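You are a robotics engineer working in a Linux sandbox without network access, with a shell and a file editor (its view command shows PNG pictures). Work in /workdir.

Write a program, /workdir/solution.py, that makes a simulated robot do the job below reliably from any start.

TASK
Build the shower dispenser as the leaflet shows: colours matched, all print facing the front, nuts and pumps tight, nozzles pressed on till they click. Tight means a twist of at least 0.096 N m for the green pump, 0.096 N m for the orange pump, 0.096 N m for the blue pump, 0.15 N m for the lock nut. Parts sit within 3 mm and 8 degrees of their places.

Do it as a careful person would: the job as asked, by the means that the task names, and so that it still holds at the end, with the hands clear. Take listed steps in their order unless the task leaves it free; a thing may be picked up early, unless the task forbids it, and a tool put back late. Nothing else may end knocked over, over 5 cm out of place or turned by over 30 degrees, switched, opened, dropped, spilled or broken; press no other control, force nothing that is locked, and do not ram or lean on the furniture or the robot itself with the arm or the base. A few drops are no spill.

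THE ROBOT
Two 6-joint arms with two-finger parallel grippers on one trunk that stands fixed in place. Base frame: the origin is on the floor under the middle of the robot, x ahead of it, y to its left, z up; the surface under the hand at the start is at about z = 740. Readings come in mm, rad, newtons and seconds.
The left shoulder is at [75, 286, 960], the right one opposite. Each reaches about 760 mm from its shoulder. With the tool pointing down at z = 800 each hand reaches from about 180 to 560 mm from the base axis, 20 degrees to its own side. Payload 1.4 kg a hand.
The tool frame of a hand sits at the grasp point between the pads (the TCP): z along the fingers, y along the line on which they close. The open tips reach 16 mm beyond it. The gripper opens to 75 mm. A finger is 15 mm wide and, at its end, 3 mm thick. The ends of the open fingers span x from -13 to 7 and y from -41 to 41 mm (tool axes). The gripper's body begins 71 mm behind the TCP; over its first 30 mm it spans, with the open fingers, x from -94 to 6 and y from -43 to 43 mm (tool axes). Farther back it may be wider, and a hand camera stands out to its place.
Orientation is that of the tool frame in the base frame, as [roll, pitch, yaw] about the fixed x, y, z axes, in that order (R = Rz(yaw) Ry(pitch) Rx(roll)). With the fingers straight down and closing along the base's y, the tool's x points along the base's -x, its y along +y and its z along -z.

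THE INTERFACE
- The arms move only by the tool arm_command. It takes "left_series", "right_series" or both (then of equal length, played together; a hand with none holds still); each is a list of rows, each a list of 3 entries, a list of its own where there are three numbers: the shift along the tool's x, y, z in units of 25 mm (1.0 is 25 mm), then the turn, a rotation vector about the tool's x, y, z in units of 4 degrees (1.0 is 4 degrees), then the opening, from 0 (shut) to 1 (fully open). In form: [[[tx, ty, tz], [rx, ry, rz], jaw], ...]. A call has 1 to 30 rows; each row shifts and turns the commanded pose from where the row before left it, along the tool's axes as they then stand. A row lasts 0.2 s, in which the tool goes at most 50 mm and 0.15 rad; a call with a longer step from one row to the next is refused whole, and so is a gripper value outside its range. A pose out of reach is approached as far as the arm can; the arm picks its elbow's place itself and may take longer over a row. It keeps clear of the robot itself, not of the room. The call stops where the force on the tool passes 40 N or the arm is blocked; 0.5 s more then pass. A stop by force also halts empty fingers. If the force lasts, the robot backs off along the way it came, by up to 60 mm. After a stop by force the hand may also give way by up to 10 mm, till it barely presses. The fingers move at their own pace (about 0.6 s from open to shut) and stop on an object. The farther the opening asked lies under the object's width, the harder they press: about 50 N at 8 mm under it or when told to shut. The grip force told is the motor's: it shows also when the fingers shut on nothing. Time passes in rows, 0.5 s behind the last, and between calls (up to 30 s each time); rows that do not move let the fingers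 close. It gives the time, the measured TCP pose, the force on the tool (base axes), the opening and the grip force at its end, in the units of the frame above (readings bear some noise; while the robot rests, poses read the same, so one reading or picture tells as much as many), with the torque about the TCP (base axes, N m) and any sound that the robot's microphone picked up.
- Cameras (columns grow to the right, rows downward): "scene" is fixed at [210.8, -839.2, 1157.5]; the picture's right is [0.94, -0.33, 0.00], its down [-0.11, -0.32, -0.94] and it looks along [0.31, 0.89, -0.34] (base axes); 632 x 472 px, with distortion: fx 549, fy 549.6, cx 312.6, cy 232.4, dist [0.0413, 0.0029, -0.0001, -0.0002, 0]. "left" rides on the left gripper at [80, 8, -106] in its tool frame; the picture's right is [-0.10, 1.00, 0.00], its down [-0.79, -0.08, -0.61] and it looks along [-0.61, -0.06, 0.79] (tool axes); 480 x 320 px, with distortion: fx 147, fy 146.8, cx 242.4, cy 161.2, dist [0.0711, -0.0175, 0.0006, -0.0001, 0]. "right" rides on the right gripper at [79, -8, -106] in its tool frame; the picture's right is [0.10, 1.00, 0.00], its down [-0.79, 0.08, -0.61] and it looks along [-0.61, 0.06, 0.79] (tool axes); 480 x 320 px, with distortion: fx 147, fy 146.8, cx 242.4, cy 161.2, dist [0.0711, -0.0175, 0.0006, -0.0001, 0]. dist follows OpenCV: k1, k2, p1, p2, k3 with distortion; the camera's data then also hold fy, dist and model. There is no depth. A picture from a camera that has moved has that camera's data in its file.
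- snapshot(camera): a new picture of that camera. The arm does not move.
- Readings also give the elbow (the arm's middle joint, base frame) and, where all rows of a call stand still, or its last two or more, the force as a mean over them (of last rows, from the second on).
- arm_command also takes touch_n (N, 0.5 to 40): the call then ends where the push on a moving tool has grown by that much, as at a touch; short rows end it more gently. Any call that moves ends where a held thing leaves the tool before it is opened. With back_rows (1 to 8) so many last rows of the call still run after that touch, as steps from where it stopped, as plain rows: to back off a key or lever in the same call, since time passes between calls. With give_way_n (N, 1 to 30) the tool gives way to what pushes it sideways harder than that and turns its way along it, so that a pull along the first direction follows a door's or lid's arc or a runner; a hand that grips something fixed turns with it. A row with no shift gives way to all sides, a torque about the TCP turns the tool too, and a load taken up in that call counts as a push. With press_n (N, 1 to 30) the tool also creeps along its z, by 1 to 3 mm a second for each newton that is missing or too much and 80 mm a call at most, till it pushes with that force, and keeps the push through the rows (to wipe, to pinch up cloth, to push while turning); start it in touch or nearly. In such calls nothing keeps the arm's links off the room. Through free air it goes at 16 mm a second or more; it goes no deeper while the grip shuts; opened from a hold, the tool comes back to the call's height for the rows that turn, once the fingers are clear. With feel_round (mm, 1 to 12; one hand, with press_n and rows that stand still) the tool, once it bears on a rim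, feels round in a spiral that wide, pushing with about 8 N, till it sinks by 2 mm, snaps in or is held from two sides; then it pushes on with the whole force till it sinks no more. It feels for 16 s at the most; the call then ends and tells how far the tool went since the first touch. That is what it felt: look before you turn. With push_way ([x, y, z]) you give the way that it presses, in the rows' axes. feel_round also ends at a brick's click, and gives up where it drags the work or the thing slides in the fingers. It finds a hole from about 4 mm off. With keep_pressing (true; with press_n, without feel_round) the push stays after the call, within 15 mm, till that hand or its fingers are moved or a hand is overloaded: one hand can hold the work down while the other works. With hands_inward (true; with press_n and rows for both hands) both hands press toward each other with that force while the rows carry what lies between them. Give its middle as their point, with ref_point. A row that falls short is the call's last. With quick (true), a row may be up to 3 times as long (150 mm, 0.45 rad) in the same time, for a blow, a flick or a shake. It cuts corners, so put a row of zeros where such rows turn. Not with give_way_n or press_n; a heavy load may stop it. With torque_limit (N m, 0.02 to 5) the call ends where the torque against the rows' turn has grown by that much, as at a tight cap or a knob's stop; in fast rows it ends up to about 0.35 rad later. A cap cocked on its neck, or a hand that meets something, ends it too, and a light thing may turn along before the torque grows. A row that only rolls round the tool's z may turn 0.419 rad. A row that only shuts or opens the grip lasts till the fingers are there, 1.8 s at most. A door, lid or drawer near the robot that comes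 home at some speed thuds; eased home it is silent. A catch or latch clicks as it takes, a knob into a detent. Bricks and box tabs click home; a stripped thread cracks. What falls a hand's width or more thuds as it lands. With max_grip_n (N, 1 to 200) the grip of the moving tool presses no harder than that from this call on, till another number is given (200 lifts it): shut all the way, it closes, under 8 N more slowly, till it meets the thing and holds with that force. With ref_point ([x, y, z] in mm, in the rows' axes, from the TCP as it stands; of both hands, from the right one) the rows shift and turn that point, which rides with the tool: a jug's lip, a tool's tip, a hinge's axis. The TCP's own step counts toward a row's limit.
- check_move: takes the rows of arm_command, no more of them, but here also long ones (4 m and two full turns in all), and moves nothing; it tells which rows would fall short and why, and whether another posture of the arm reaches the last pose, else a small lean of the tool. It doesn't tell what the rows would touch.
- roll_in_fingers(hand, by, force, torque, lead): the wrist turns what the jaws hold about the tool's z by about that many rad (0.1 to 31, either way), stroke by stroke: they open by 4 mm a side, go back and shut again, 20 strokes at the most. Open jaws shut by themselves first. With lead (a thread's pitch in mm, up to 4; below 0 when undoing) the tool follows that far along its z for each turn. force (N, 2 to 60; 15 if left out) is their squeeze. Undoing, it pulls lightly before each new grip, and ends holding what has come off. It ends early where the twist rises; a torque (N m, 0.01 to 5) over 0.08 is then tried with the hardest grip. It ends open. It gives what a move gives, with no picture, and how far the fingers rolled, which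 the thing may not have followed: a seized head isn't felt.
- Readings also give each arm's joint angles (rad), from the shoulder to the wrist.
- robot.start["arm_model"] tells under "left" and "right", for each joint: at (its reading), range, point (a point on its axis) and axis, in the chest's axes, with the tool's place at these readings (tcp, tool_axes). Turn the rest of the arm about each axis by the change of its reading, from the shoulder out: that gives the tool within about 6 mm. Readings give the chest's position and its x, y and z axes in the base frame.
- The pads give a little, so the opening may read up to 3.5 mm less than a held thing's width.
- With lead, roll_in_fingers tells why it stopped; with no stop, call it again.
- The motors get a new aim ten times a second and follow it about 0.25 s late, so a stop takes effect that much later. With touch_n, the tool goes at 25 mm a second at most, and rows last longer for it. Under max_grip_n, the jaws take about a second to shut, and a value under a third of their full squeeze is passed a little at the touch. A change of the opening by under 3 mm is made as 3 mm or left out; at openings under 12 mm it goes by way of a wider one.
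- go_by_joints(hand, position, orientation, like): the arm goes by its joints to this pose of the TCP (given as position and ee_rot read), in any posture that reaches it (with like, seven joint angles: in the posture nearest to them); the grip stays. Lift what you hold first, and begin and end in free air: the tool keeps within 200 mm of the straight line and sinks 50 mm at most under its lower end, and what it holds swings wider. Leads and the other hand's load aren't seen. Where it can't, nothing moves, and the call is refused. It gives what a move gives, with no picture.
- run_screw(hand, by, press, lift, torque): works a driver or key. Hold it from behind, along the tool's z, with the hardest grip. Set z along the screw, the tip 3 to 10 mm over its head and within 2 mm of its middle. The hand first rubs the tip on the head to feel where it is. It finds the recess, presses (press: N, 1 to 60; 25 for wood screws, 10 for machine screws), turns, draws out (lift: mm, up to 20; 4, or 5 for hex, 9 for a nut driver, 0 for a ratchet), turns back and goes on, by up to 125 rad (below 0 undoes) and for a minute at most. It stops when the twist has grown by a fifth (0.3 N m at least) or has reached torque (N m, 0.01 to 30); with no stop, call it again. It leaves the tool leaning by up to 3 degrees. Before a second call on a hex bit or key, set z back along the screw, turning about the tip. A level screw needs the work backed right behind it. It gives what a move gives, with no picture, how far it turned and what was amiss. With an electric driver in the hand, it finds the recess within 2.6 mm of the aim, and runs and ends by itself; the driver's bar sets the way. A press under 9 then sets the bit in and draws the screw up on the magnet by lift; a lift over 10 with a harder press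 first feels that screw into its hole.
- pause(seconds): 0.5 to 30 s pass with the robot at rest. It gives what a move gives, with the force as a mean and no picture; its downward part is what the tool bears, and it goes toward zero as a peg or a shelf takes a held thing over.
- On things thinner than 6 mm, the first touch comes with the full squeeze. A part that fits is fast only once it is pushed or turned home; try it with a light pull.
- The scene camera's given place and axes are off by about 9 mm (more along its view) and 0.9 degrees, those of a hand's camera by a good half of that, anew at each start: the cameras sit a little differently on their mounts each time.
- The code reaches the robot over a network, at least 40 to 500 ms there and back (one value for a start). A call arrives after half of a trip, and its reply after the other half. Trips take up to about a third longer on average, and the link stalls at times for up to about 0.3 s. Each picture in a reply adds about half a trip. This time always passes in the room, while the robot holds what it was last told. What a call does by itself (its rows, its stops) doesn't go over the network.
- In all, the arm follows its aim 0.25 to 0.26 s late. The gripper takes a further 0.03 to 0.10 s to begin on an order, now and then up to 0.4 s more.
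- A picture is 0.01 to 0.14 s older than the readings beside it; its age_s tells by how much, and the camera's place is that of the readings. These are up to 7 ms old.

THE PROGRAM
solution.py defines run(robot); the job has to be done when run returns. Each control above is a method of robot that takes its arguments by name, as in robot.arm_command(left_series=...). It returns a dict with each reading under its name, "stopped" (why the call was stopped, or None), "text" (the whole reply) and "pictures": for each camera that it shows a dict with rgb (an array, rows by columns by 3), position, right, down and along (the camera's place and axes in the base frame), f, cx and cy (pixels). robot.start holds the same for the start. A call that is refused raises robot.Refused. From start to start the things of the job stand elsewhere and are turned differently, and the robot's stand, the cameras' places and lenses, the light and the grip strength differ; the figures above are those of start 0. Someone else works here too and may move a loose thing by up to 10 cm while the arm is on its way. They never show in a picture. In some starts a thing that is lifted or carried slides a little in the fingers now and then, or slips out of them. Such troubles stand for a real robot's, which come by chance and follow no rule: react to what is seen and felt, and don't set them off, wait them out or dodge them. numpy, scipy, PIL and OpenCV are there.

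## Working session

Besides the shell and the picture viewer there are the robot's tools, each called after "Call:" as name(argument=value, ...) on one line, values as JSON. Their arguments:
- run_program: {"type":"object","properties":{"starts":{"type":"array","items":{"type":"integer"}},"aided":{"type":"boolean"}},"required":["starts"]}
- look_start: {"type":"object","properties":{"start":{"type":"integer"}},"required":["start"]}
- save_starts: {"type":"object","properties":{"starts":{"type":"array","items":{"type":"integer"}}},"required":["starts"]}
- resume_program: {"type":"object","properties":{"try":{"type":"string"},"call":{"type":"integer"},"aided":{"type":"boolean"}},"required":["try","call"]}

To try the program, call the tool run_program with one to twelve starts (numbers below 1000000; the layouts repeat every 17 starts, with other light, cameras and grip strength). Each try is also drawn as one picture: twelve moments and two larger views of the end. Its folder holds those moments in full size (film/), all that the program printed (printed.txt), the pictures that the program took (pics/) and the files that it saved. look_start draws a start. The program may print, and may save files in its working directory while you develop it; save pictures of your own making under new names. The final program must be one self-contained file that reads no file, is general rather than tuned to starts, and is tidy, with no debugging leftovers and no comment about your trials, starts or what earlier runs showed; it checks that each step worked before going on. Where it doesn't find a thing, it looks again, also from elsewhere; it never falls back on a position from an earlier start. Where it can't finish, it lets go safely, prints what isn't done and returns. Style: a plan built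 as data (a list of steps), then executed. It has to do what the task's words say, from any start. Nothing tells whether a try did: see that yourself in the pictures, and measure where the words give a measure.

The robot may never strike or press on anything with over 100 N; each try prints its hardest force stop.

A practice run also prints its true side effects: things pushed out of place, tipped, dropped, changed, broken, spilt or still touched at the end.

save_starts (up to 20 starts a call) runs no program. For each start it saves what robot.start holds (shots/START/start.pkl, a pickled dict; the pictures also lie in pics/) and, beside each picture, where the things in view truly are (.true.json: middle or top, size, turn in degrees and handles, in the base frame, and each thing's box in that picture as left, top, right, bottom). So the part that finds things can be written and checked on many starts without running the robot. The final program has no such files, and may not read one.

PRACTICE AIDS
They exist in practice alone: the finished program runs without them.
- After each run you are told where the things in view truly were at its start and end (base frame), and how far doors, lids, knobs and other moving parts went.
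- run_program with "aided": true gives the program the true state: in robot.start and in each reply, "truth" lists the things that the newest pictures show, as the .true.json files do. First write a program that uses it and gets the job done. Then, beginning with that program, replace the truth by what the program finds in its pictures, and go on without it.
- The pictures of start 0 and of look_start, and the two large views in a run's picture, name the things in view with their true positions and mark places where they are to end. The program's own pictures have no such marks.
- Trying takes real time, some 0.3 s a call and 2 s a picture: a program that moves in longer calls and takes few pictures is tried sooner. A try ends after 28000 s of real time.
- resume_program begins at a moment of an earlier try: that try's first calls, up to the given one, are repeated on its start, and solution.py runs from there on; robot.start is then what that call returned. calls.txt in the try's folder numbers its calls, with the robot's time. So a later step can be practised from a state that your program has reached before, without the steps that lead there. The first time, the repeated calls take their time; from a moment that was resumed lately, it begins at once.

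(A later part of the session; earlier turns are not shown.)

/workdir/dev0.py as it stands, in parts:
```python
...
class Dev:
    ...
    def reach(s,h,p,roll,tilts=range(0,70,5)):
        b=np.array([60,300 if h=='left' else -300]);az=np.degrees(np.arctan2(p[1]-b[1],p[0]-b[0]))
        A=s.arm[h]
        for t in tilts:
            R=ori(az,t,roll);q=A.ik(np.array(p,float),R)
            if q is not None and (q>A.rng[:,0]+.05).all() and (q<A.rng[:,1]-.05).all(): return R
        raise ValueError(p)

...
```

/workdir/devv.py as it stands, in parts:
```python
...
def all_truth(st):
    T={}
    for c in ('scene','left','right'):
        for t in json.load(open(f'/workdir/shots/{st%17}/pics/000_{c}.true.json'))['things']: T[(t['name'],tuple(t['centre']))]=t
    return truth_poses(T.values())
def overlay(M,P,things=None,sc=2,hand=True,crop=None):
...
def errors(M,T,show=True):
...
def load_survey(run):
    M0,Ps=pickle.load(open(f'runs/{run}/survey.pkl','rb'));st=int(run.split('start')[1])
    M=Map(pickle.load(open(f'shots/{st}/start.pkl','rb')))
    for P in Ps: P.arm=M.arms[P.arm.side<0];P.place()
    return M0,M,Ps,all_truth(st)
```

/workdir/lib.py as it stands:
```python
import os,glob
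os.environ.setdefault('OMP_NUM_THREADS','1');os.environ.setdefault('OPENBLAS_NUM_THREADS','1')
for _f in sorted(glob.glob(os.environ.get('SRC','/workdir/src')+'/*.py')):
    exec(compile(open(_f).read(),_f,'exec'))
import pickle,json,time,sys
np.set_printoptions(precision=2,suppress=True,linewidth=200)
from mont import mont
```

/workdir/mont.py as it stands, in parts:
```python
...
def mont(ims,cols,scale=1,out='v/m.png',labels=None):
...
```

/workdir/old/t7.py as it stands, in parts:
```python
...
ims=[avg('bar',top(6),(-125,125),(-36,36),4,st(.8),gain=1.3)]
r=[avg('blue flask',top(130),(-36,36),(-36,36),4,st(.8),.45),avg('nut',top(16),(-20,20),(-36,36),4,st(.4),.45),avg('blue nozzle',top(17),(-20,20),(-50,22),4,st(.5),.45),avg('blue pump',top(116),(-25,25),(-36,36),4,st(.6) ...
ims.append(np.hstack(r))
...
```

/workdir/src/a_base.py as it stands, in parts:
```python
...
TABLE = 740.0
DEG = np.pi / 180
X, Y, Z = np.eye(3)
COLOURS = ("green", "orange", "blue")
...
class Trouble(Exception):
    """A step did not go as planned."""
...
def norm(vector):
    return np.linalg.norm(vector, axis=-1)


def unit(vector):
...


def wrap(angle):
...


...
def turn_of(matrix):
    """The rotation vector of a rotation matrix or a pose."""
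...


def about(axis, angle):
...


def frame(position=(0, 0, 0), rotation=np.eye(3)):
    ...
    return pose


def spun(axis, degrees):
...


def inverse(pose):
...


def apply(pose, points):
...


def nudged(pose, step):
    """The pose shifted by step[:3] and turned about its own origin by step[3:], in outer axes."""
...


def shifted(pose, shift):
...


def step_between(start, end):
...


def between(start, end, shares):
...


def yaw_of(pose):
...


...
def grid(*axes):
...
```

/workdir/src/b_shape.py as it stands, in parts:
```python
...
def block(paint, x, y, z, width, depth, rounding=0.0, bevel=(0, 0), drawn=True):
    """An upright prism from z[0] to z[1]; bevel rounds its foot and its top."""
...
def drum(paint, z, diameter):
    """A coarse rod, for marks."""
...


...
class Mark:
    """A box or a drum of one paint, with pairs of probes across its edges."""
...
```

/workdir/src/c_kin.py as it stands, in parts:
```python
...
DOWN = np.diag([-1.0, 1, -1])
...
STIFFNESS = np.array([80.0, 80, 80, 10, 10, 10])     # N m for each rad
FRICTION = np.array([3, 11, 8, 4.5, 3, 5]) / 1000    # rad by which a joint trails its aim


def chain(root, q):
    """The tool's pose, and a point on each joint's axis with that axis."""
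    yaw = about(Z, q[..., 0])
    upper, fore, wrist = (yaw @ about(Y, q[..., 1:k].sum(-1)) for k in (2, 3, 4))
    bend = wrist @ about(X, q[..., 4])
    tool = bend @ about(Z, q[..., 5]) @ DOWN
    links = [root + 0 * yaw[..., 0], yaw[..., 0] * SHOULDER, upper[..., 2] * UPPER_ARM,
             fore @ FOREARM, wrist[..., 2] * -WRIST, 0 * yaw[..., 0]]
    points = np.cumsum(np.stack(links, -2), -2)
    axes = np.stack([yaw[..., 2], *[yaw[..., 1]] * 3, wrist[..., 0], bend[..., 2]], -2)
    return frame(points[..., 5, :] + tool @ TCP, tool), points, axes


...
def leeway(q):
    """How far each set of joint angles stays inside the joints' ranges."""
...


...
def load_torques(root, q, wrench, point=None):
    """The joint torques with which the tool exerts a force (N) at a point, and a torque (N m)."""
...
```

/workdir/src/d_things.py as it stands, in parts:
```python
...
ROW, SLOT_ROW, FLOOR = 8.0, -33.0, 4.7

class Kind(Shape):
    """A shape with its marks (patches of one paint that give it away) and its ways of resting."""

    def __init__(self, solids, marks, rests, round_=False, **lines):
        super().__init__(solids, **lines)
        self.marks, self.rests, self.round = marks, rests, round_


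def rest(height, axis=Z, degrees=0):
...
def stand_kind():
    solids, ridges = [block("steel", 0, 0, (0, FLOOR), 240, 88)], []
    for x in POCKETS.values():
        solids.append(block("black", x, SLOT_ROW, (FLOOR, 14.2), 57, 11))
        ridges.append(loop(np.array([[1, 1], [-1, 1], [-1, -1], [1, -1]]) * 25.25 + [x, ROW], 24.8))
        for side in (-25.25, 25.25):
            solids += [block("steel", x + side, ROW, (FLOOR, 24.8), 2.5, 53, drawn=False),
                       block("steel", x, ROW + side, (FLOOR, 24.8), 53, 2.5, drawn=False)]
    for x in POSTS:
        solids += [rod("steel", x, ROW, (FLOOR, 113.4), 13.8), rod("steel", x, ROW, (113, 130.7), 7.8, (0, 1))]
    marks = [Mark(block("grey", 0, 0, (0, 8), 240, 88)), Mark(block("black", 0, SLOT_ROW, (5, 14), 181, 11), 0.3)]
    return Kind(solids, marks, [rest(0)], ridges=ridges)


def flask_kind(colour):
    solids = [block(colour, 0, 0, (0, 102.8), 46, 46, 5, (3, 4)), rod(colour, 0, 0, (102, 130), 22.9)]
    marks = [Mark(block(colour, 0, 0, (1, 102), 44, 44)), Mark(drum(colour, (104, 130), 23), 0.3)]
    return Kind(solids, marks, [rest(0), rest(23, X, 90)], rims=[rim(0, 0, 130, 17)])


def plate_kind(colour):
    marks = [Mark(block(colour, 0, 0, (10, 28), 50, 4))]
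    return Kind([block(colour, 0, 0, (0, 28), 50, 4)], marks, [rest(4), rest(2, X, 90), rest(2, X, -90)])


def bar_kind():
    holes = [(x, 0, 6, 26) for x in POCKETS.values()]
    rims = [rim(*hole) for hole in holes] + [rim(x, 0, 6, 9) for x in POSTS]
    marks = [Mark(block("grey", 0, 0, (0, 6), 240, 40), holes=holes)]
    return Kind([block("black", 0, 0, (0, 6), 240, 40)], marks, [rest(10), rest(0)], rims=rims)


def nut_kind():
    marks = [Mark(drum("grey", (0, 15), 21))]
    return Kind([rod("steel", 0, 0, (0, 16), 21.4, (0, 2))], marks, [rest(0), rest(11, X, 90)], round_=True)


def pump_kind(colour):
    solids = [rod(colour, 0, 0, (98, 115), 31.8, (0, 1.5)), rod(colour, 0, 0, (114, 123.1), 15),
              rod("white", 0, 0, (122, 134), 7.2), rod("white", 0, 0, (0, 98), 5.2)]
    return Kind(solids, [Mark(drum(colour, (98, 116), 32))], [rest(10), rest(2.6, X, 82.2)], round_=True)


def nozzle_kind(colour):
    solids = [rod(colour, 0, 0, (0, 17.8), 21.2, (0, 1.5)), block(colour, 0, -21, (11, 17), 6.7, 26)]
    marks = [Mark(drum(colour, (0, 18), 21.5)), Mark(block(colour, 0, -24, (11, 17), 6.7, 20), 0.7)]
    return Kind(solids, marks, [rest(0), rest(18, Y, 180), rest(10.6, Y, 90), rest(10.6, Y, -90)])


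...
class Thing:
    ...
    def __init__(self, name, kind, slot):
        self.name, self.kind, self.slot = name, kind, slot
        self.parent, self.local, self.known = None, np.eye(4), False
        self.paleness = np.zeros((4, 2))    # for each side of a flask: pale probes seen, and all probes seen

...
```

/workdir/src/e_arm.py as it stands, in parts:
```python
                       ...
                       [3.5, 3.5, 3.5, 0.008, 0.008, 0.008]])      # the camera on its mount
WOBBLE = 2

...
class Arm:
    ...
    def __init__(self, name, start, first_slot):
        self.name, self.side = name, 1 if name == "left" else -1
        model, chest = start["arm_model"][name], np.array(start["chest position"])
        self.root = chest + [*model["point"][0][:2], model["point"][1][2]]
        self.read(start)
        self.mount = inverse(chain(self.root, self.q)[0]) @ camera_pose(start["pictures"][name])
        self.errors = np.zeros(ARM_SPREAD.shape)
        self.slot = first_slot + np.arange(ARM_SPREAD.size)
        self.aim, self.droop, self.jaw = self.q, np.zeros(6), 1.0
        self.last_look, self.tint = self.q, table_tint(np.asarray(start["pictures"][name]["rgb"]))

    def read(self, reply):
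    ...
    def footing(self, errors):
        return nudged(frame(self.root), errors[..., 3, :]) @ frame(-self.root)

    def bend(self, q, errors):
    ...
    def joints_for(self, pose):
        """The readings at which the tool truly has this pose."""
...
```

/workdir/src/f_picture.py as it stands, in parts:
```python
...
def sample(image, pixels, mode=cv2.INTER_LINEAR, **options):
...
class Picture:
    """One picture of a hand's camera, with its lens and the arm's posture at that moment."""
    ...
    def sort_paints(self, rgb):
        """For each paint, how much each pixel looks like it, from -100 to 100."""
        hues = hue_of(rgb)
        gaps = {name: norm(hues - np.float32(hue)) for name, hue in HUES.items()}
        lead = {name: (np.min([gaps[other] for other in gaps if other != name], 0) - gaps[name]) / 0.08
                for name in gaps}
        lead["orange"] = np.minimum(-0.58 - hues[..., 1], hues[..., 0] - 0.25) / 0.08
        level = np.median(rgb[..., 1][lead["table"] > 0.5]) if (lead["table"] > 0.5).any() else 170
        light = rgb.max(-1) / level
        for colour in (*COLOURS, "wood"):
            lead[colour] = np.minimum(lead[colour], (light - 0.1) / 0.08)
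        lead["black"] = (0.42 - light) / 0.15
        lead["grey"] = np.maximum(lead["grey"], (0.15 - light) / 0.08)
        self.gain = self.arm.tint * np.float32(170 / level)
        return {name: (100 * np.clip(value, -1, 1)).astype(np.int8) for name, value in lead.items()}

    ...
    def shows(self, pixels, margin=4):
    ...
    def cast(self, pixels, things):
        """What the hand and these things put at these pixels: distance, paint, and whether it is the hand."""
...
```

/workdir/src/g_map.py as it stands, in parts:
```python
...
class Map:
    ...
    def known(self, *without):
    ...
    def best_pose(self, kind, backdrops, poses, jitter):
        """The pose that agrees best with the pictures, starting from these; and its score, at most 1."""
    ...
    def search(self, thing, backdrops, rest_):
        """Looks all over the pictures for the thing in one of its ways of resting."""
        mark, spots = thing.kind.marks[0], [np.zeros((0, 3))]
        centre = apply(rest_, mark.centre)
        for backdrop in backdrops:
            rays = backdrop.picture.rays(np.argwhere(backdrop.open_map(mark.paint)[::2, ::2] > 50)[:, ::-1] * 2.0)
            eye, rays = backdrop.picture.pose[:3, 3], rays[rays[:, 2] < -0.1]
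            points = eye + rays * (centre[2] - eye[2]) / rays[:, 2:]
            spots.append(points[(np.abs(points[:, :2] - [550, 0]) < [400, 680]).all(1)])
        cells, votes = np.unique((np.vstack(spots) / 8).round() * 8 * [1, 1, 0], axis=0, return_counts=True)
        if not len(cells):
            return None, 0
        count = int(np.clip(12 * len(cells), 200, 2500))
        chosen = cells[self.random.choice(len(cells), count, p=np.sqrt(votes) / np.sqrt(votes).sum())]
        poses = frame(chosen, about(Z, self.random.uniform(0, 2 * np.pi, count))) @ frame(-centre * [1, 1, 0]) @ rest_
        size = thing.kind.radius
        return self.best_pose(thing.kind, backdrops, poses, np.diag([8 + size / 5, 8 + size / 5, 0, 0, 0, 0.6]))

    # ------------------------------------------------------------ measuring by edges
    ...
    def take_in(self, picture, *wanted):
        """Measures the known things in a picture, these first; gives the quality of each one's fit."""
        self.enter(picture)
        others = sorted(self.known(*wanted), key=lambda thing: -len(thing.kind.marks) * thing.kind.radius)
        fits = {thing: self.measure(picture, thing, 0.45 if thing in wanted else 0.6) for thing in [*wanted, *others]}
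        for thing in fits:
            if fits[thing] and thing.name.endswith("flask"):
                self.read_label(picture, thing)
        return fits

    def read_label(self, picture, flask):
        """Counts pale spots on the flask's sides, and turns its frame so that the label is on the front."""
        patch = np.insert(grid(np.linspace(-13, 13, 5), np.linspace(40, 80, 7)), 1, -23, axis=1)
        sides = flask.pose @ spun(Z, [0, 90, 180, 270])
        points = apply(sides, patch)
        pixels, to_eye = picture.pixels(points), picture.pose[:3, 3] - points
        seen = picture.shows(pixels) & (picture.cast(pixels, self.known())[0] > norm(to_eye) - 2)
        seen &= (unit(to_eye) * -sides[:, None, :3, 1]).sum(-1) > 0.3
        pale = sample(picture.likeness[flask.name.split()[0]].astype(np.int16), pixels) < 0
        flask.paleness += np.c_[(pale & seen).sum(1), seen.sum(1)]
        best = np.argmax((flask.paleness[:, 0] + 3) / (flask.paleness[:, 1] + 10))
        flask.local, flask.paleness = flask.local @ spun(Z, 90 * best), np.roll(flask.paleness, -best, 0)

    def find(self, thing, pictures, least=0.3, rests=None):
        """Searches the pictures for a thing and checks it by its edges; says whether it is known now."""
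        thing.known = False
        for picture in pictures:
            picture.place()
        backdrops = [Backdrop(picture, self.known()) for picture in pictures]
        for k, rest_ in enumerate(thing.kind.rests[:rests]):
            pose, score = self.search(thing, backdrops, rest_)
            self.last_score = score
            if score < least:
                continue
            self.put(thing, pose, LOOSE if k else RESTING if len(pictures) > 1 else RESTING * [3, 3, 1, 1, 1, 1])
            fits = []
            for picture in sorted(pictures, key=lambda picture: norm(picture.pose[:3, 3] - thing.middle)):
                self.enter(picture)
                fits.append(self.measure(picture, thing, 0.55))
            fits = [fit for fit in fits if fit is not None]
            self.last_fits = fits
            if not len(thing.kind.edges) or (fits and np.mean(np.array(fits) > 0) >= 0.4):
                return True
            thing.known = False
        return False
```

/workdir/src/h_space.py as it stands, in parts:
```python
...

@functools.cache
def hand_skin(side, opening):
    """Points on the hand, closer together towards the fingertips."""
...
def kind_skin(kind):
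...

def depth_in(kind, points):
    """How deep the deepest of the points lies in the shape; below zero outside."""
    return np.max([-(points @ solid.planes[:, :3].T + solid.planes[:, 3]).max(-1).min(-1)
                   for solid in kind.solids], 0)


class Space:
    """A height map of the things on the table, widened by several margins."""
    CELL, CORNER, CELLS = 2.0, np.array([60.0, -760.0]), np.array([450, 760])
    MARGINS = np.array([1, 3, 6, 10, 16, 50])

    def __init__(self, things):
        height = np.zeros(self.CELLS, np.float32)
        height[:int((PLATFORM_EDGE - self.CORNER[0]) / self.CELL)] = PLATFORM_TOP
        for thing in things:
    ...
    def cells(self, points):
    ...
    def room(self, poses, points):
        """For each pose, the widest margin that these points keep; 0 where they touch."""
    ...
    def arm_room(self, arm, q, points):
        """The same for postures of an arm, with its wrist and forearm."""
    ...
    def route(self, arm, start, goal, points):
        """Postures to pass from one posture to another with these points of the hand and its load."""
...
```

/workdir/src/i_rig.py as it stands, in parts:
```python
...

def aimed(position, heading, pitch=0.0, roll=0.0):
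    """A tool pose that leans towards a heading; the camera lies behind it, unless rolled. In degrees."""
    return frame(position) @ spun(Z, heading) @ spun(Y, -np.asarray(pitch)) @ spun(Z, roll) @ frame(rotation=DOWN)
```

View /workdir/v/m.png

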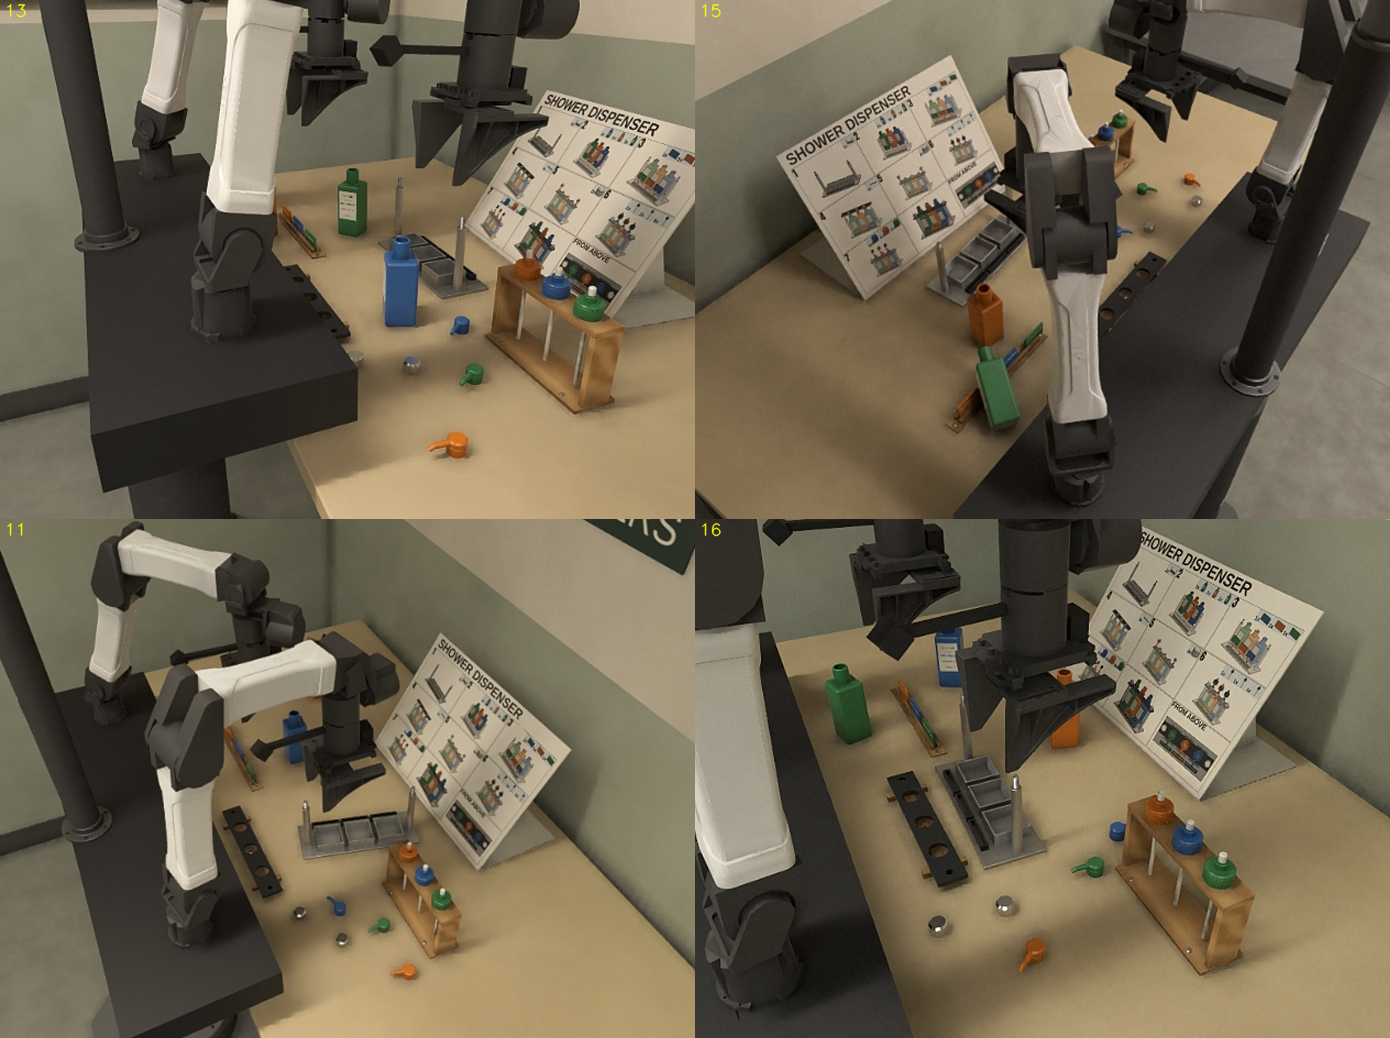

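```bash
cd /workdir && python3 - <<'E'
import re
def sub(f,a,b,c=1):
    s=open(f).read();assert a in s,(f,a);open(f,'w').write(s.replace(a,b,c))
f='src/e_arm.py'
s=open(f).read()
s=s[:s.index('SAG =')]+'''SAG = np.array([0, 0.0008, 0.0008, 0.008, 0.003, 0])
ARM_SPREAD = np.array([[0.008, 0.01, 0.01, 0.04, 0.022, 0.042],    # joint offsets
                       [0, 0.0006, 0.0006, 0.003, 0.002, 0],       # sag for each N m
                       [0.0012, 0.0015, 0.002, 0.003, 0.002, 0.002],   # what changes with the posture
                       [2.5, 3, 3, 0.004, 0.007, 0.002],           # the place of its root
                       [4, 4.5, 4.5, 0.006, 0.006, 0.004]])        # the camera on its mount
'''+s[s.index('WOBBLE = 2'):]
open(f,'w').write(s)
sub(f,'''        self.errors = np.zeros(ARM_SPREAD.shape)
''','''        self.errors = np.zeros(ARM_SPREAD.shape)
        self.errors[0, 3], self.errors[3, 4] = 0.03, -0.012
        tool, points, axes = chain(self.root, joints_for(self.root, aimed((340, 160 * self.side, 850), 0)))
        self.swing = np.cross(axes, tool[:3, 3] - points)
''')
sub(f,'''        return nudged(frame(self.root), errors[..., 3, :]) @ frame(-self.root)
''','''        """The joints' offsets turn the hand but hardly shift it in the middle of its range."""
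        return nudged(frame(self.root - errors[..., 0, :] @ self.swing), errors[..., 3, :]) @ frame(-self.root)
''')
sub(f,"self.aim, self.droop, self.jaw = self.q, np.zeros(6), 1.0","self.aim, self.jaw, self.astray = self.q, 1.0, True")
sub('src/c_kin.py','''def chain(root, q):''','''def aimed(position, heading, pitch=0.0, roll=0.0):
    """A tool pose that leans towards a heading; the camera lies behind it, unless rolled. In degrees."""
    return frame(position) @ spun(Z, heading) @ spun(Y, -np.asarray(pitch)) @ spun(Z, roll) @ frame(rotation=DOWN)


def chain(root, q):''')
sub('src/c_kin.py','FRICTION = np.array([3, 11, 8, 4.5, 3, 5]) / 1000 ','FRICTION = np.array([3, 9.5, 8, 5.5, 4.5, 5.5]) / 1000')

f='src/d_things.py'
sub(f,'''class Kind(Shape):
    """A shape with its marks (patches of one paint that give it away) and its ways of resting."""

    def __init__(self, solids, marks, rests, round_=False, **lines):
        super().__init__(solids, **lines)
        self.marks, self.rests, self.round = marks, rests, round_
''','''PAD = np.array([-1.0, 0, 9])    # the middle of the fingers' ends, in the tool's frame
ALL_ROUND = np.arange(0, 360, 15)
Grasp = namedtuple("Grasp", "pose width cost")


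class Kind(Shape):
    """A shape with its marks (patches of one paint that give it away), its ways of resting and its grasps."""

    def __init__(self, solids, marks, rests, grasps=(), round_=False, printed=None, **lines):
        super().__init__(solids, **lines)
        self.marks, self.rests, self.grasps, self.round, self.printed = marks, rests, grasps, round_, printed


def pinches(tips, width, headings, pitches, best=10, cost=0.0):
    """Grasps that lean about the closing line, with the fingers' lowest corners at the point given."""
    heading, pitch = grid(headings, pitches).T
    rise = 7 * np.cos(pitch * DEG) + np.maximum(8 * np.sin(pitch * DEG), -3 * np.sin(pitch * DEG))
    poses = aimed(tips + np.outer(rise, Z), heading, pitch) @ frame(-PAD)
    return [Grasp(pose, width, cost + abs(lean - best) / 60) for pose, lean in zip(poses, pitch)]


def printed_patch(across, y, up, turns):
    """Points where a thing's print is, once for each side that it could be on."""
    sides = spun(Z, np.arange(turns) * 360 / turns)
    return sides, np.insert(grid(np.linspace(*across), np.linspace(*up)), 1, y, axis=1)
''')
sub(f,'''    return Kind(solids, marks, [rest(0)], ridges=ridges)''','''    grasps = [grasp for x in (-31, 31) for grasp in pinches((x, ROW, 9), 14, (90, -90), range(-20, 60, 10))]
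    return Kind(solids, marks, [rest(0)], grasps, ridges=ridges)''')
sub(f,'''    return Kind(solids, marks, [rest(0), rest(23, X, 90)], rims=[rim(0, 0, 130, 17)])''','''    grasps = pinches((0, 0, 108), 22.9, ALL_ROUND, (-25, 0, 15, 25, 35, 50, 65, 80), best=20)
    return Kind(solids, marks, [rest(0), rest(23, X, 90)], grasps, rims=[rim(0, 0, 130, 17)],
                printed=printed_patch((-13, 13, 5), -23, (40, 80, 7), 4))''')
sub(f,'''    return Kind([block(colour, 0, 0, (0, 28), 50, 4)], marks, [rest(4), rest(2, X, 90), rest(2, X, -90)])''','''    grasps = pinches((0, 0, 16), 50, (90, -90), (-35, -20, 0, 10, 20, 30, 45, 50, 55), best=45)
    grasps += pinches((0, 0, 16), 4, (0, 180), (-20, 0, 20, 40), cost=0.5)
    return Kind([block(colour, 0, 0, (0, 28), 50, 4)], marks, [rest(4), rest(2, X, 90), rest(2, X, -90)], grasps)''')
sub(f,'''    return Kind([block("black", 0, 0, (0, 6), 240, 40)], marks, [rest(10), rest(0)], rims=rims)''','''    grasps = [grasp for z, cost in ((-2.5, 0), (1.5, 2))
              for grasp in pinches((0, 0, z), 40, (0, 180), range(-10, 60, 10), cost=cost)]
    return Kind([block("black", 0, 0, (0, 6), 240, 40)], marks, [rest(10), rest(0)], grasps, rims=rims)''')
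sub(f,'''    return Kind([rod("steel", 0, 0, (0, 16), 21.4, (0, 2))], marks, [rest(0), rest(11, X, 90)], round_=True)''','''    grasps = pinches((0, 0, 4), 21.4, ALL_ROUND, (-15, 0, 10, 20, 30, 40, 50, 65))
    return Kind([rod("steel", 0, 0, (0, 16), 21.4, (0, 2))], marks, [rest(0), rest(11, X, 90)], grasps, round_=True)''')
sub(f,'''    return Kind(solids, [Mark(drum(colour, (98, 116), 32))], [rest(10), rest(2.6, X, 82.2)], round_=True)''','''    grasps = pinches((0, 0, 101), 31.8, ALL_ROUND, (0, 10, 20, 30, 40, 50, 65, 80))
    return Kind(solids, [Mark(drum(colour, (98, 116), 32))], [rest(10), rest(2.6, X, 82.2)], grasps, round_=True)''')
sub(f,'''    return Kind(solids, marks, [rest(0), rest(18, Y, 180), rest(10.6, Y, 90), rest(10.6, Y, -90)])''','''    headings = [middle + side for middle in (90, -90) for side in range(-45, 46, 15)]
    grasps = pinches((0, 0, 4), 21.2, headings, (-15, 0, 10, 20, 30, 40, 50, 65))
    return Kind(solids, marks, [rest(0), rest(18, Y, 180), rest(10.6, Y, 90), rest(10.6, Y, -90)], grasps)''')
f='src/g_map.py'
sub(f,'''            if fits[thing] and thing.name.endswith("flask"):
                self.read_label(picture, thing)''','''            if fits[thing] and thing.kind.printed:
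                self.read_print(picture, thing)''')
s=open(f).read()
a=s.index('    def read_label');b=s.index('    def find(')
s=s[:a]+'''    def read_print(self, picture, thing):
        """Counts pale spots on the thing's sides, and turns its frame so that the print is on the front."""
        turns, patch = thing.kind.printed
        sides = thing.pose @ turns
        points = apply(sides, patch)
        pixels, to_eye = picture.pixels(points), picture.pose[:3, 3] - points
        seen = picture.shows(pixels) & (picture.cast(pixels, self.known())[0] > norm(to_eye) - 2)
        seen &= (unit(to_eye) * -sides[:, None, :3, 1]).sum(-1) > 0.3
        pale = sample(picture.likeness[thing.name.split()[0]].astype(np.int16), pixels) < 0
        thing.paleness = thing.paleness + np.c_[(pale & seen).sum(1), seen.sum(1)]
        best = np.argmax((thing.paleness[:, 0] + 3) / (thing.paleness[:, 1] + 10))
        thing.local, thing.paleness = thing.local @ turns[best], np.roll(thing.paleness, -best, 0)

'''+s[b:]
s=s.replace('''        size = thing.kind.radius
        return self.best_pose(thing.kind, backdrops, poses, np.diag([8 + size / 5, 8 + size / 5, 0, 0, 0, 0.6]))
''','''        jitter = np.diag([8 + thing.kind.radius / 5, 8 + thing.kind.radius / 5, 0, 0, 0, 0.6])
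        pose, _ = self.best_pose(thing.kind, backdrops, poses, jitter)
        turned = nudged(pose @ frame(mark.centre), np.outer(np.arange(0, 360, 7.5) * DEG, np.eye(6)[5]))
        return self.best_pose(thing.kind, backdrops, turned @ frame(-mark.centre), jitter / 4)
''')
s=s.replace('''            fits = [fit for fit in fits if fit is not None]
''','''                if fits[-1] and thing.kind.printed:
                    self.read_print(picture, thing)
            fits = [fit for fit in fits if fit is not None]
''').replace("        thing.known = False\n        for picture in pictures:","        thing.known, thing.paleness = False, 0\n        for picture in pictures:")
open(f,'w').write(s)
sub('src/d_things.py',"self.paleness = np.zeros((4, 2))    # for each side of a flask: pale probes seen, and all probes seen","self.paleness = 0    # for each side that could bear print: pale probes seen, and all probes seen")
sub('src/a_base.py','DEG = np.pi','DEG = np.pi')
E
cat > t2.py <<'E'
from devv import *
for run in sys.argv[1:]:
    M0,M,Ps,T=load_survey(run);t0=time.time()
    for P in Ps:
        M.take_in(P)
        for n in['stand','bar']+[c+' flask' for c in COLOURS]:
            if not M.things[n].known: M.find(M.things[n],[P],.42,1)
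    for n in['leaflet','rack','holder']+list(M.things):
        t=M.things[n]
        if not t.known and t.kind.marks:
            ok=M.find(t,Ps,.25);print(n[:3],n[-4:],f'{M.last_score:.2f}',end='; ')
    print(time.time()-t0);errors(M,T)
    for c in COLOURS:
        t=M.things[c+' flask'];print(c,round(wrap(yaw_of(t.pose)-yaw_of(T[t.name]))/DEG),np.array(t.paleness).tolist(),end=' ')
    print();pickle.dump((M,Ps),open(f'runs/{run}/map.pkl','wb'))
E
python3 t2.py 010_start0 010_start13 010_start15
```

```text
lea flet 0.35; rac rack 0.63; hol lder 0.36; fir  nut 0.37; sec  nut 0.31; gre late 0.50; gre pump 0.76; gre zzle 0.46; ora late 0.47; ora pump 0.72; ora zzle 0.48; blu late 0.46; blu pump 0.72; blu zzle 0.42; 30.08004403114319
 gauge [-1.66  1.41] 0.08 ssta:1.1/0 gfla:2.3/-0 gnam:0.8/-0 ofla:1.3/-1 onam:2.8/-0 bfla:1.2/-0 bnam:1.6/-0 bbar:0.5/0 gpum:1.1/0 gnoz:1.1/0 opum:1.2/0 onoz:1.2/1 bpum:1.3/0 bnoz:1.0/1 fnut:0.7/0 snut:0.9/0 MISSING ['cradle']
green 89 [[0, 0], [1, 52], [0, 23], [0, 0]] orange -1 [[0, 0], [0, 35], [0, 313], [0, 183]] blue -1 [[71, 71], [5, 35], [0, 0], [0, 168]] 
lea flet 0.45; rac rack 0.53; hol lder 0.42; fir  nut 0.51; sec  nut 0.49; gre late 0.47; gre pump 0.75; gre zzle 0.45; ora late 0.30; ora pump 0.73; ora zzle 0.42; blu late 0.49; blu pump 0.72; blu zzle 0.38; 37.16137099266052
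 gauge [-2.22  1.55] -0.27 ssta:0.9/-0 gfla:1.4/-0 gnam:1.0/-0 ofla:10.6/-0 bfla:0.5/0 bnam:0.9/-0 bbar:0.7/-0 gpum:2.1/0 gnoz:0.4/-1 opum:1.4/0 onoz:0.6/-2 bpum:1.4/0 bnoz:0.8/-60 fnut:1.0/0 snut:0.2/0 MISSING ['cradle', 'orange nameplate']
green 0 [[179, 179], [1, 117], [0, 35], [0, 85]] orange 90 [[0, 0], [0, 0], [0, 30], [0, 0]] blue 0 [[46, 46], [0, 69], [0, 0], [35, 140]] 
lea flet 0.38; rac rack 0.54; hol lder 0.20; fir  nut 0.56; sec  nut 0.47; hol lder 0.24; gre lask 0.39; gre late 0.42; gre pump 0.74; gre zzle 0.46; ora late 0.32; ora pump 0.72; ora zzle 0.42; blu late 0.45; blu pump 0.73; blu zzle 0.47; 42.231422662734985
 gauge [-2.17 -3.81] 0.2 ssta:0.7/0 gfla:35.4/-2 gnam:1.0/0 ofla:0.8/1 onam:0.7/-5 bfla:0.1/-0 bnam:3.2/-0 bbar:0.4/-0 gpum:1.3/0 gnoz:0.7/-1 opum:1.2/0 onoz:1.1/-0 bpum:1.2/0 bnoz:0.8/-155 fnut:1.1/0 snut:1.3/0 MISSING ['holder', 'cradle']
green 88 [[0, 0], [3, 93], [0, 111], [0, 0]] orange 1 [[0, 0], [0, 79], [0, 70], [0, 133]] blue 0 [[58, 58], [0, 0], [25, 131], [0, 35]] 
```

```bash
cd /workdir && python3 - <<'E'
def sub(f,a,b,c=1):
    s=open(f).read();assert a in s,(f,a);open(f,'w').write(s.replace(a,b,c))
sub('src/f_picture.py','''        level = np.median''','''        lead["blue"] = (hues[..., 1] - hues[..., 0] + 0.03) / 0.1
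        level = np.median''')
E
cat > t3.py <<'E'
from devv import *
ims=[]
for run in('010_start13','010_start15'):
    M,Ps=pickle.load(open(f'runs/{run}/map.pkl','rb'));t=M.things['blue nozzle'];T=all_truth(int(run[-2:]))
    for P in Ps: P.likeness=P.sort_paints(P.raw*P.arm.tint)
    print(M.find(t,Ps,.25),M.last_score,wrap(yaw_of(t.pose)-yaw_of(T[t.name]))/DEG,M.last_fits)
    k=0
    for P in sorted(Ps,key=lambda P:norm(P.pose[:3,3]-t.middle)):
        u=P.pixels(t.middle).astype(int)
        if P.shows(u,20) and k<4:
            k+=1;c=(u[0]-20,u[1]-20,u[0]+20,u[1]+20);ims+=[overlay(M,P,[t],5,False,c),cv2.cvtColor(cv2.resize((P.likeness['blue'][c[1]:c[3],c[0]:c[2]].astype(int)+128).astype(np.uint8),None,fx=5,fy=5),cv2.COLOR_GRAY2BGR)]
mont(ims,8,.8)
E
python3 t3.py
```

```text
True 0.4508651122767934 -0.24699418009222365 [np.float64(0.9769149050348422), np.float64(0.9562005176951974), np.float64(0.9642264792765468), np.float64(0.8505721515241087), np.float64(0.9891264234411209), np.float64(0.9872528761471607), np.float64(0.9828457866447154)]
True 0.5016165280254273 0.12939507678031176 [np.float64(0.9254426143135298), np.float64(0.9365691088018254), np.float64(0.9024151431811996), np.float64(0.9831067442605075), np.float64(0.860467976155081), np.float64(0.8765954600208908), np.float64(0.8689776777874103)]
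```

View /workdir/v/m.png

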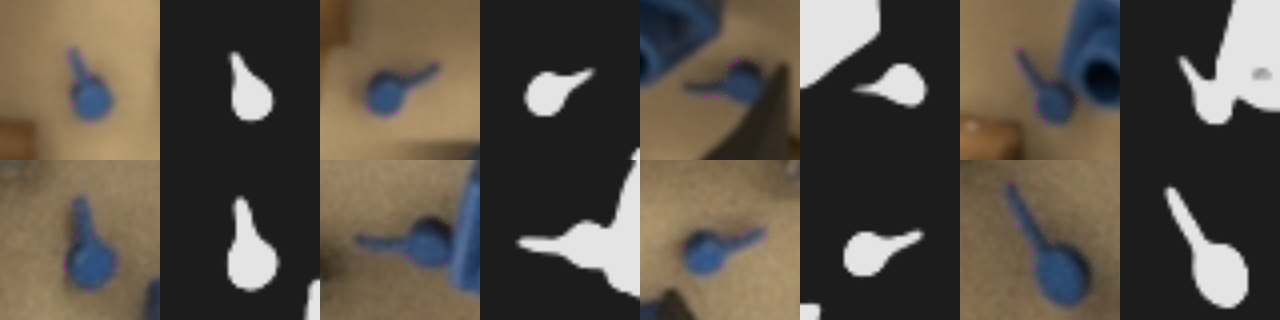

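```bash
cd /workdir && cat > src/i_rig.py <<'E'


# ---------------------------------------------------------------- moving and looking

def push(force=(0, 0, 0), torque=(0, 0, 0)):
    return np.r_[force, torque].astype(float)


class Rig:
    """The robot's controls, with the soft joints' lag made up for."""

    def __init__(self, robot):
        self.robot, self.map = robot, Map(robot.start)
        self.arms, self.things = self.map.arms, self.map.things
        self.clicked, self.picture = False, None

    def call(self, control, **arguments):
        try:
            reply = getattr(self.robot, control)(**arguments)
        except self.robot.Refused as refusal:
            raise Trouble(f"{control} was refused: {refusal}") from None
        for arm in self.arms:
            arm.read(reply)
        self.clicked |= "click" in reply["text"]
        return reply["stopped"]

    def held(self, arm):
        return next((thing for thing in self.map.known() if thing.parent is arm), None)

    def look(self, arm, *wanted):
        """Takes a picture and corrects the map by it; says whether all wanted things were where expected."""
        self.picture = Picture(self.robot.snapshot(camera=arm.name)["pictures"][arm.name], arm)
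        arm.q = self.picture.q
        fits = self.map.take_in(self.picture, *wanted)
        return all(fits[thing] for thing in wanted)

    def send(self, arm, aims, **options):
        """Sends one row for each of these aims of the joints."""
        poses = chain(arm.root, np.array([arm.aim, *aims]))[0]
        steps = inverse(poses[:-1]) @ poses[1:]
        rows = [[shift, rotation, arm.jaw] for shift, rotation in
                zip((steps[:, :3, 3] / 25).tolist(), (turn_of(steps) / (4 * DEG)).tolist())]
        for part in np.array_split(np.arange(len(rows)), 1 + (len(rows) - 1) // 30):
            stopped = self.call("arm_command", **{f"{arm.name}_series": rows[part[0]:part[-1] + 1]}, **options)
            if stopped:
                arm.aim, arm.astray = arm.q, True
                raise Trouble(f"the {arm.name} arm was stopped: {stopped}")
            arm.aim = aims[part[-1]]

    def rebase(self, arm):
        """Makes the robot's aim and the one reckoned here the same again."""
        pose = chain(arm.root, arm.q)[0]
        arm.aim, arm.astray = arm.q, False
        self.call("go_by_joints", hand=arm.name, position=pose[:3, 3].tolist(),
                  orientation=Rotation.from_matrix(pose[:3, :3]).as_euler("xyz").tolist())

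    def lead(self, arm, path, wrench):
        """How far the aims must lie beyond the joints to exert this wrench at the pads and bear the load."""
        load = self.held(arm)
        weight = push(Z * load.kind.weight) if load else push()
        return load_torques(arm.root, path, wrench + weight, apply(chain(arm.root, path)[0], PAD)) / STIFFNESS

    def follow(self, arm, path, lead):
        """Sends a path of joint angles with this lead, and puts in rows where a step would be too long."""
        aims = np.vstack([arm.aim, path + lead])
        poses = chain(arm.root, aims)[0]
        steps = step_between(poses[:-1], poses[1:])
        counts = np.maximum(norm(steps[:, :3]) / 47, norm(steps[:, 3:]) / 0.145).astype(int) + 1
        self.send(arm, np.vstack([np.linspace(a, b, n + 1)[1:] for a, b, n in zip(aims, aims[1:], counts)]))

    def drag_along(self, arm, path, wrench=push()):
        """Follows a path with the aims ahead by what the joints' friction takes."""
        rates = np.diff(np.vstack([arm.q, path]), axis=0)
        self.follow(arm, path, self.lead(arm, path, wrench) + FRICTION * np.tanh(rates / 0.0005))

    @staticmethod
    def pace(poses, speed):
        """Shares of the way along these poses, one for each row, with a soft start and stop."""
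        steps = step_between(poses[:-1], poses[1:])
        rows = len(steps) * max(norm(steps[:, :3]).max() / (0.2 * speed), norm(steps[:, 3:]).max() / 0.135)
        count = int(rows + min(rows, 1.2)) + 1
        pace = np.minimum(np.minimum(np.arange(1, count + 1) / 1.7, np.arange(count, 0, -1) / 2.2), 1)
        return np.cumsum(pace) / pace.sum()

    def drive(self, arm, goals, speed=215):
        """Moves the joints straight through these readings; speed is in mm a second."""
        legs = [start + np.outer(self.pace(chain(arm.root, np.linspace(start, end, 9))[0], speed), end - start)
                for start, end in zip([arm.q, *goals], goals)]
        if legs:
            self.drag_along(arm, np.vstack(legs))

    def line(self, arm, pose, shares):
        path = arm.joints_for(between(arm.pose, pose, shares))
        if leeway(path[-1]) < 0:
            raise Trouble(f"the {arm.name} arm cannot reach that far")
        return path

    def glide(self, arm, pose, speed=100, wrench=push()):
        """Moves the tool in a straight line."""
        self.drag_along(arm, self.line(arm, pose, self.pace(np.array([arm.pose, pose]), speed)), wrench)

    def ease(self, arm, pose, speed=40, wrench=push()):
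        """Moves the tool in a straight line with a dying tremble, which frees the joints from their friction."""
        shares = np.r_[self.pace(np.array([arm.pose, pose]), speed), np.ones(4)]
        shares = np.r_[shares, np.ones(max(9 - len(shares), 0))]
        left = np.arange(len(shares))[::-1]
        tremble = np.minimum(0.55 + 0.15 * left, 1.7) * (-1) ** left * (left > 0)
        path = self.line(arm, pose, shares)
        self.follow(arm, path, self.lead(arm, path, np.outer(shares, wrench)) + np.outer(tremble, FRICTION))

    def scrub(self, arm, pose, sideways, down):
        """Holds the aim at a pose and pushes down and all round in a spiral, with these forces."""
        angles = np.arange(14) * 2 * np.pi / 4.6
        swell = sideways * np.interp(np.arange(14), [0, 7, 10, 13], [0.4, 1, 1, 0])
        wrenches = np.c_[swell * np.cos(angles), swell * np.sin(angles), np.full(14, -down), np.zeros((14, 3))]
        path = np.tile(arm.joints_for(pose), (14, 1))
        self.follow(arm, path, self.lead(arm, path, wrenches))

    def relax(self, arm):
        """Aims the joints where they are, so that the hand pushes no more."""
        self.follow(arm, np.linspace(arm.aim, arm.q, 3)[1:], 0)

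    def grip(self, arm, opening, newtons=200):
        arm.jaw = float(np.clip(opening / 75, 0, 1))
        self.send(arm, [arm.aim], max_grip_n=newtons)

    def skin(self, arm):
        """Points on the hand and on what it holds."""
        load = self.held(arm)
        points = hand_skin(arm.side, round(arm.opening if load else max(arm.opening, 75 * arm.jaw)))
        return points if load is None else np.vstack([points, apply(load.local, kind_skin(load.kind))], dtype=np.float32)

    def space(self, *without):
        return Space([thing for thing in self.map.known(*without) if thing.parent not in self.arms])

    def travel(self, arm, goal):
        """Takes the other arm out of the way, and goes round all things to a posture."""
        other = self.arms[arm.side > 0]
        if np.abs(other.q - other.resting).max() > 0.1:
            self.drive(other, self.space().route(other, other.q, other.resting, self.skin(other)))
        self.drive(arm, self.space().route(arm, arm.q, goal, self.skin(arm)))
E
cat > src/j_carry.py <<'E'


# ---------------------------------------------------------------- choosing grasps

TAKING_GAP, LEAVING_GAP, HOVER = 8.0, 4.0, 45.0
REGRASP_COST = 6.0
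Carry = namedtuple("Carry", "arm grasp pose goal")


def strain(arm, tools, lift):
    """How awkward these tool poses are for the arm, there and that much higher; infinite out of reach."""
    q = arm.joints_for(np.array([tools, shifted(tools, lift * Z)]))
    margins = np.minimum(q - LOWEST, HIGHEST - q)
    cost = (2 * np.exp(-margins / 0.2).sum(-1) + 0.3 * q[..., 4] ** 2 + 0.1 * q[..., 5] ** 2).max(0)
    camera_clear = apply(tools, [88, 0, -120])[..., 2] > TABLE + 24
    return np.where((margins.min((0, -1)) > 0.07) & camera_clear, cost, np.inf)


def crowding(room):
    """The cost of having no more room than this."""
    return np.select([room >= 10, room >= 6, room >= 3, room >= 1], [0, 0.2, 0.8, 3], np.inf)


def lift_for(space, kind, pose):
    """How far a thing must rise from a pose to be clear of all others."""
    lifts = np.arange(HOVER, 140, 10)
    return lifts[np.argmax(space.room(shifted(pose, np.outer(lifts, Z)), kind_skin(kind)) >= 10)]


def parking(space, kind, area, rests):
    """Poses on free spots of the table, spread over the area (two corners) and in all turns."""
    spots = grid(np.arange(max(area[0, 0], 270), min(area[1, 0], 540), 15), np.arange(*area[:, 1], 15))
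    spots = spots[space.maps[-1][space.cells(spots)] < TABLE]
    chosen = []
    for spot in spots[np.argsort(np.abs(spots[:, 0] - 370) + 0.25 * np.abs(spots[:, 1]))]:
        if len(chosen) < 14 and all(norm(spot - other) > 75 for other in chosen):
            chosen.append(spot)
    poses = np.array([frame([*spot, 0], about(Z, yaw)) @ frame(-apply(rest_, kind.middle) * [1, 1, 0]) @ rest_
                      for spot in chosen for yaw in np.arange(12) * 30 * DEG for rest_ in rests]).reshape(-1, 4, 4)
    return poses[space.room(shifted(poses, 2 * Z), kind_skin(kind)) >= 16]


class Carrier:
    """Finds the cheapest chain of carries that takes a thing to one of its goals, by way of the table."""

    def __init__(self, arms, space, thing, goals, parks, goal_costs=0.0):
        self.space, self.thing, self.goals = space, thing, len(goals)
        self.holds = [(arm, grasp) for arm in arms for grasp in thing.kind.grasps]
        self.in_hand = thing.parent in arms
        if self.in_hand:
            self.holds.append((thing.parent, Grasp(inverse(thing.local), thing.parent.opening, 0.0)))
        self.poses = np.concatenate([[thing.pose], goals, parks])
        self.grasps = np.array([grasp.pose for _, grasp in self.holds])
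        self.costs = np.tile([grasp.cost / 2 for _, grasp in self.holds], (len(self.poses), 1))
        self.costs[1:1 + self.goals] += np.reshape(goal_costs, (-1, 1))
        lifts = [lift_for(space, thing.kind, pose) for pose in self.poses[:2]]
        lifts = [lifts[0]] + [lifts[1]] * self.goals + [HOVER] * len(parks)
        for arm in arms:
            columns = np.flatnonzero([holder is arm for holder, _ in self.holds])
            for costs, pose, lift in zip(self.costs, self.poses, lifts):
                costs[columns] += strain(arm, pose @ self.grasps[columns], lift)
        self.checked = np.zeros(self.costs.shape, bool)
        if self.in_hand:
            self.costs[0], self.costs[0, -1], self.checked[0] = np.inf, 0, True

    def check(self, row, column):
        """Adds the cost of crowding at a pose, for this hold and the best others of its kind."""
        arm, width = self.holds[column][0], self.holds[column][1].width
        alike = np.array([holder is arm and grasp.width == width for holder, grasp in self.holds])
        columns = np.flatnonzero(alike & ~self.checked[row] & np.isfinite(self.costs[row]))
        gap = LEAVING_GAP if 0 < row <= self.goals else TAKING_GAP
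        q = arm.joints_for(self.poses[row] @ self.grasps[columns])
        self.costs[row, columns] += crowding(self.space.arm_room(arm, q, hand_skin(arm.side, round(width + 2 * gap))))
        self.checked[row, columns] = True

    def cheapest(self):
        """The cheapest chain by the costs known so far, as rows and columns: take, set, take, ... set."""
        totals, origins = [self.costs[0]], []
        for _ in range(3):
            arrivals = self.costs + totals[-1]
            departures = self.costs + arrivals.min(1)[:, None] + REGRASP_COST
            departures[:1 + self.goals] = departures[:, len(self.holds) - self.in_hand:] = np.inf
            totals.append(departures.min(0))
            origins.append((departures.argmin(0), arrivals.argmin(1)))
        ends = np.array(totals)[:, None] + self.costs[1:1 + self.goals]
        stage, goal, column = np.unravel_index(ends.argmin(), ends.shape)
        if not np.isfinite(ends.min()):
            return None
        links = [(goal + 1, column)]
        for rows, columns in origins[:stage][::-1]:
            row = rows[column]
            links, column = [(row, columns[row]), (row, column), *links], columns[row]
        return [(0, column), *links]

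    def first_carry(self):
        """The first carry of the cheapest chain that has room; its goal is None if it ends on the way."""
        while links := self.cheapest():
            unchecked = [link for link in links if not self.checked[link]]
            if not unchecked:
                row, column = links[1]
                return Carry(*self.holds[column], self.poses[row], row - 1 if row <= self.goals else None)
            self.check(*unchecked[0])
        return None
E
python3 - <<'E'
def sub(f,a,b,c=1):
    s=open(f).read();assert a in s,(f,a);open(f,'w').write(s.replace(a,b,c))
sub('src/e_arm.py',"self.aim, self.jaw, self.astray = self.q, 1.0, True","self.aim, self.jaw, self.astray = self.q, 1.0, True\n        self.resting = HOME + np.eye(6)[0] * 0.8 * self.side")
f='src/d_things.py'
sub(f,'''    def __init__(self, solids, marks, rests, grasps=(), round_=False, printed=None, **lines):
        super().__init__(solids, **lines)
        self.marks, self.rests, self.grasps, self.round, self.printed = marks, rests, grasps, round_, printed
''','''    def __init__(self, solids, marks, rests, grasps=(), weight=0.0, round_=False, printed=None, **lines):
        super().__init__(solids, **lines)
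        self.marks, self.rests, self.grasps = marks, rests, grasps
        self.weight, self.round, self.printed = weight, round_, printed
        self.parks = [pose for pose in rests if apply(pose, self.corners)[:, 2].min() < TABLE + 1]
''')
sub(f,"[rest(4), rest(2, X, 90), rest(2, X, -90)]","[rest(4), rest(0), rest(2, X, 90), rest(2, X, -90)]")
s=open('src/h_space.py').read();a=s.index('def depth_in');b=s.index('class Space')
open('devv.py','a').write(s[a:b]);open('src/h_space.py','w').write(s[:a]+s[b:])
sub('src/h_space.py','@functools.cache\ndef hand_skin','@functools.lru_cache(40)\ndef hand_skin')
E
cat > t3.py <<'E'
from devv import *
M,Ps=pickle.load(open(f'runs/010_start0/map.pkl','rb'));M=Map(pickle.load(open('shots/16/start.pkl','rb')))
for n in('stand','bar','first nut','green flask','green nameplate','green pump','green nozzle'):
    k=M.things[n].kind;bad=[]
    for g in k.grasps:
        d=depth_in(k,apply(g.pose,hand_skin(1,round(g.width+8))))
        if d>-1.5: bad.append((int(yaw_of(g.pose@frame(rotation=DOWN))/DEG),int(np.arccos(-g.pose[2,2])/DEG+.5),round(float(d),1)))
    print(n,len(k.grasps),len(k.parks),len(bad),bad[:12])
E
python3 t3.py
```

```text
stand 32 1 8 [(89, 20, 0.9), (89, 10, 0.8), (-89, 20, 0.9), (-89, 10, 0.8), (89, 20, 0.9), (89, 10, 0.8), (-89, 20, 0.9), (-89, 10, 0.8)]
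bar 28 1 0 []
first nut 192 2 0 []
green flask 192 2 0 []
green nameplate 26 3 0 []
green pump 192 1 0 []
green nozzle 112 4 20 [(45, 50, -0.8), (45, 65, 1.6), (59, 65, -1.2), (119, 65, -1.2), (135, 50, -0.8), (135, 65, 1.6), (-135, 15, 1.6), (-135, 0, 1.9), (-135, 10, 0.6), (-135, 20, -1.1), (-135, 30, -1.2), (-119, 15, 1.3)]
```

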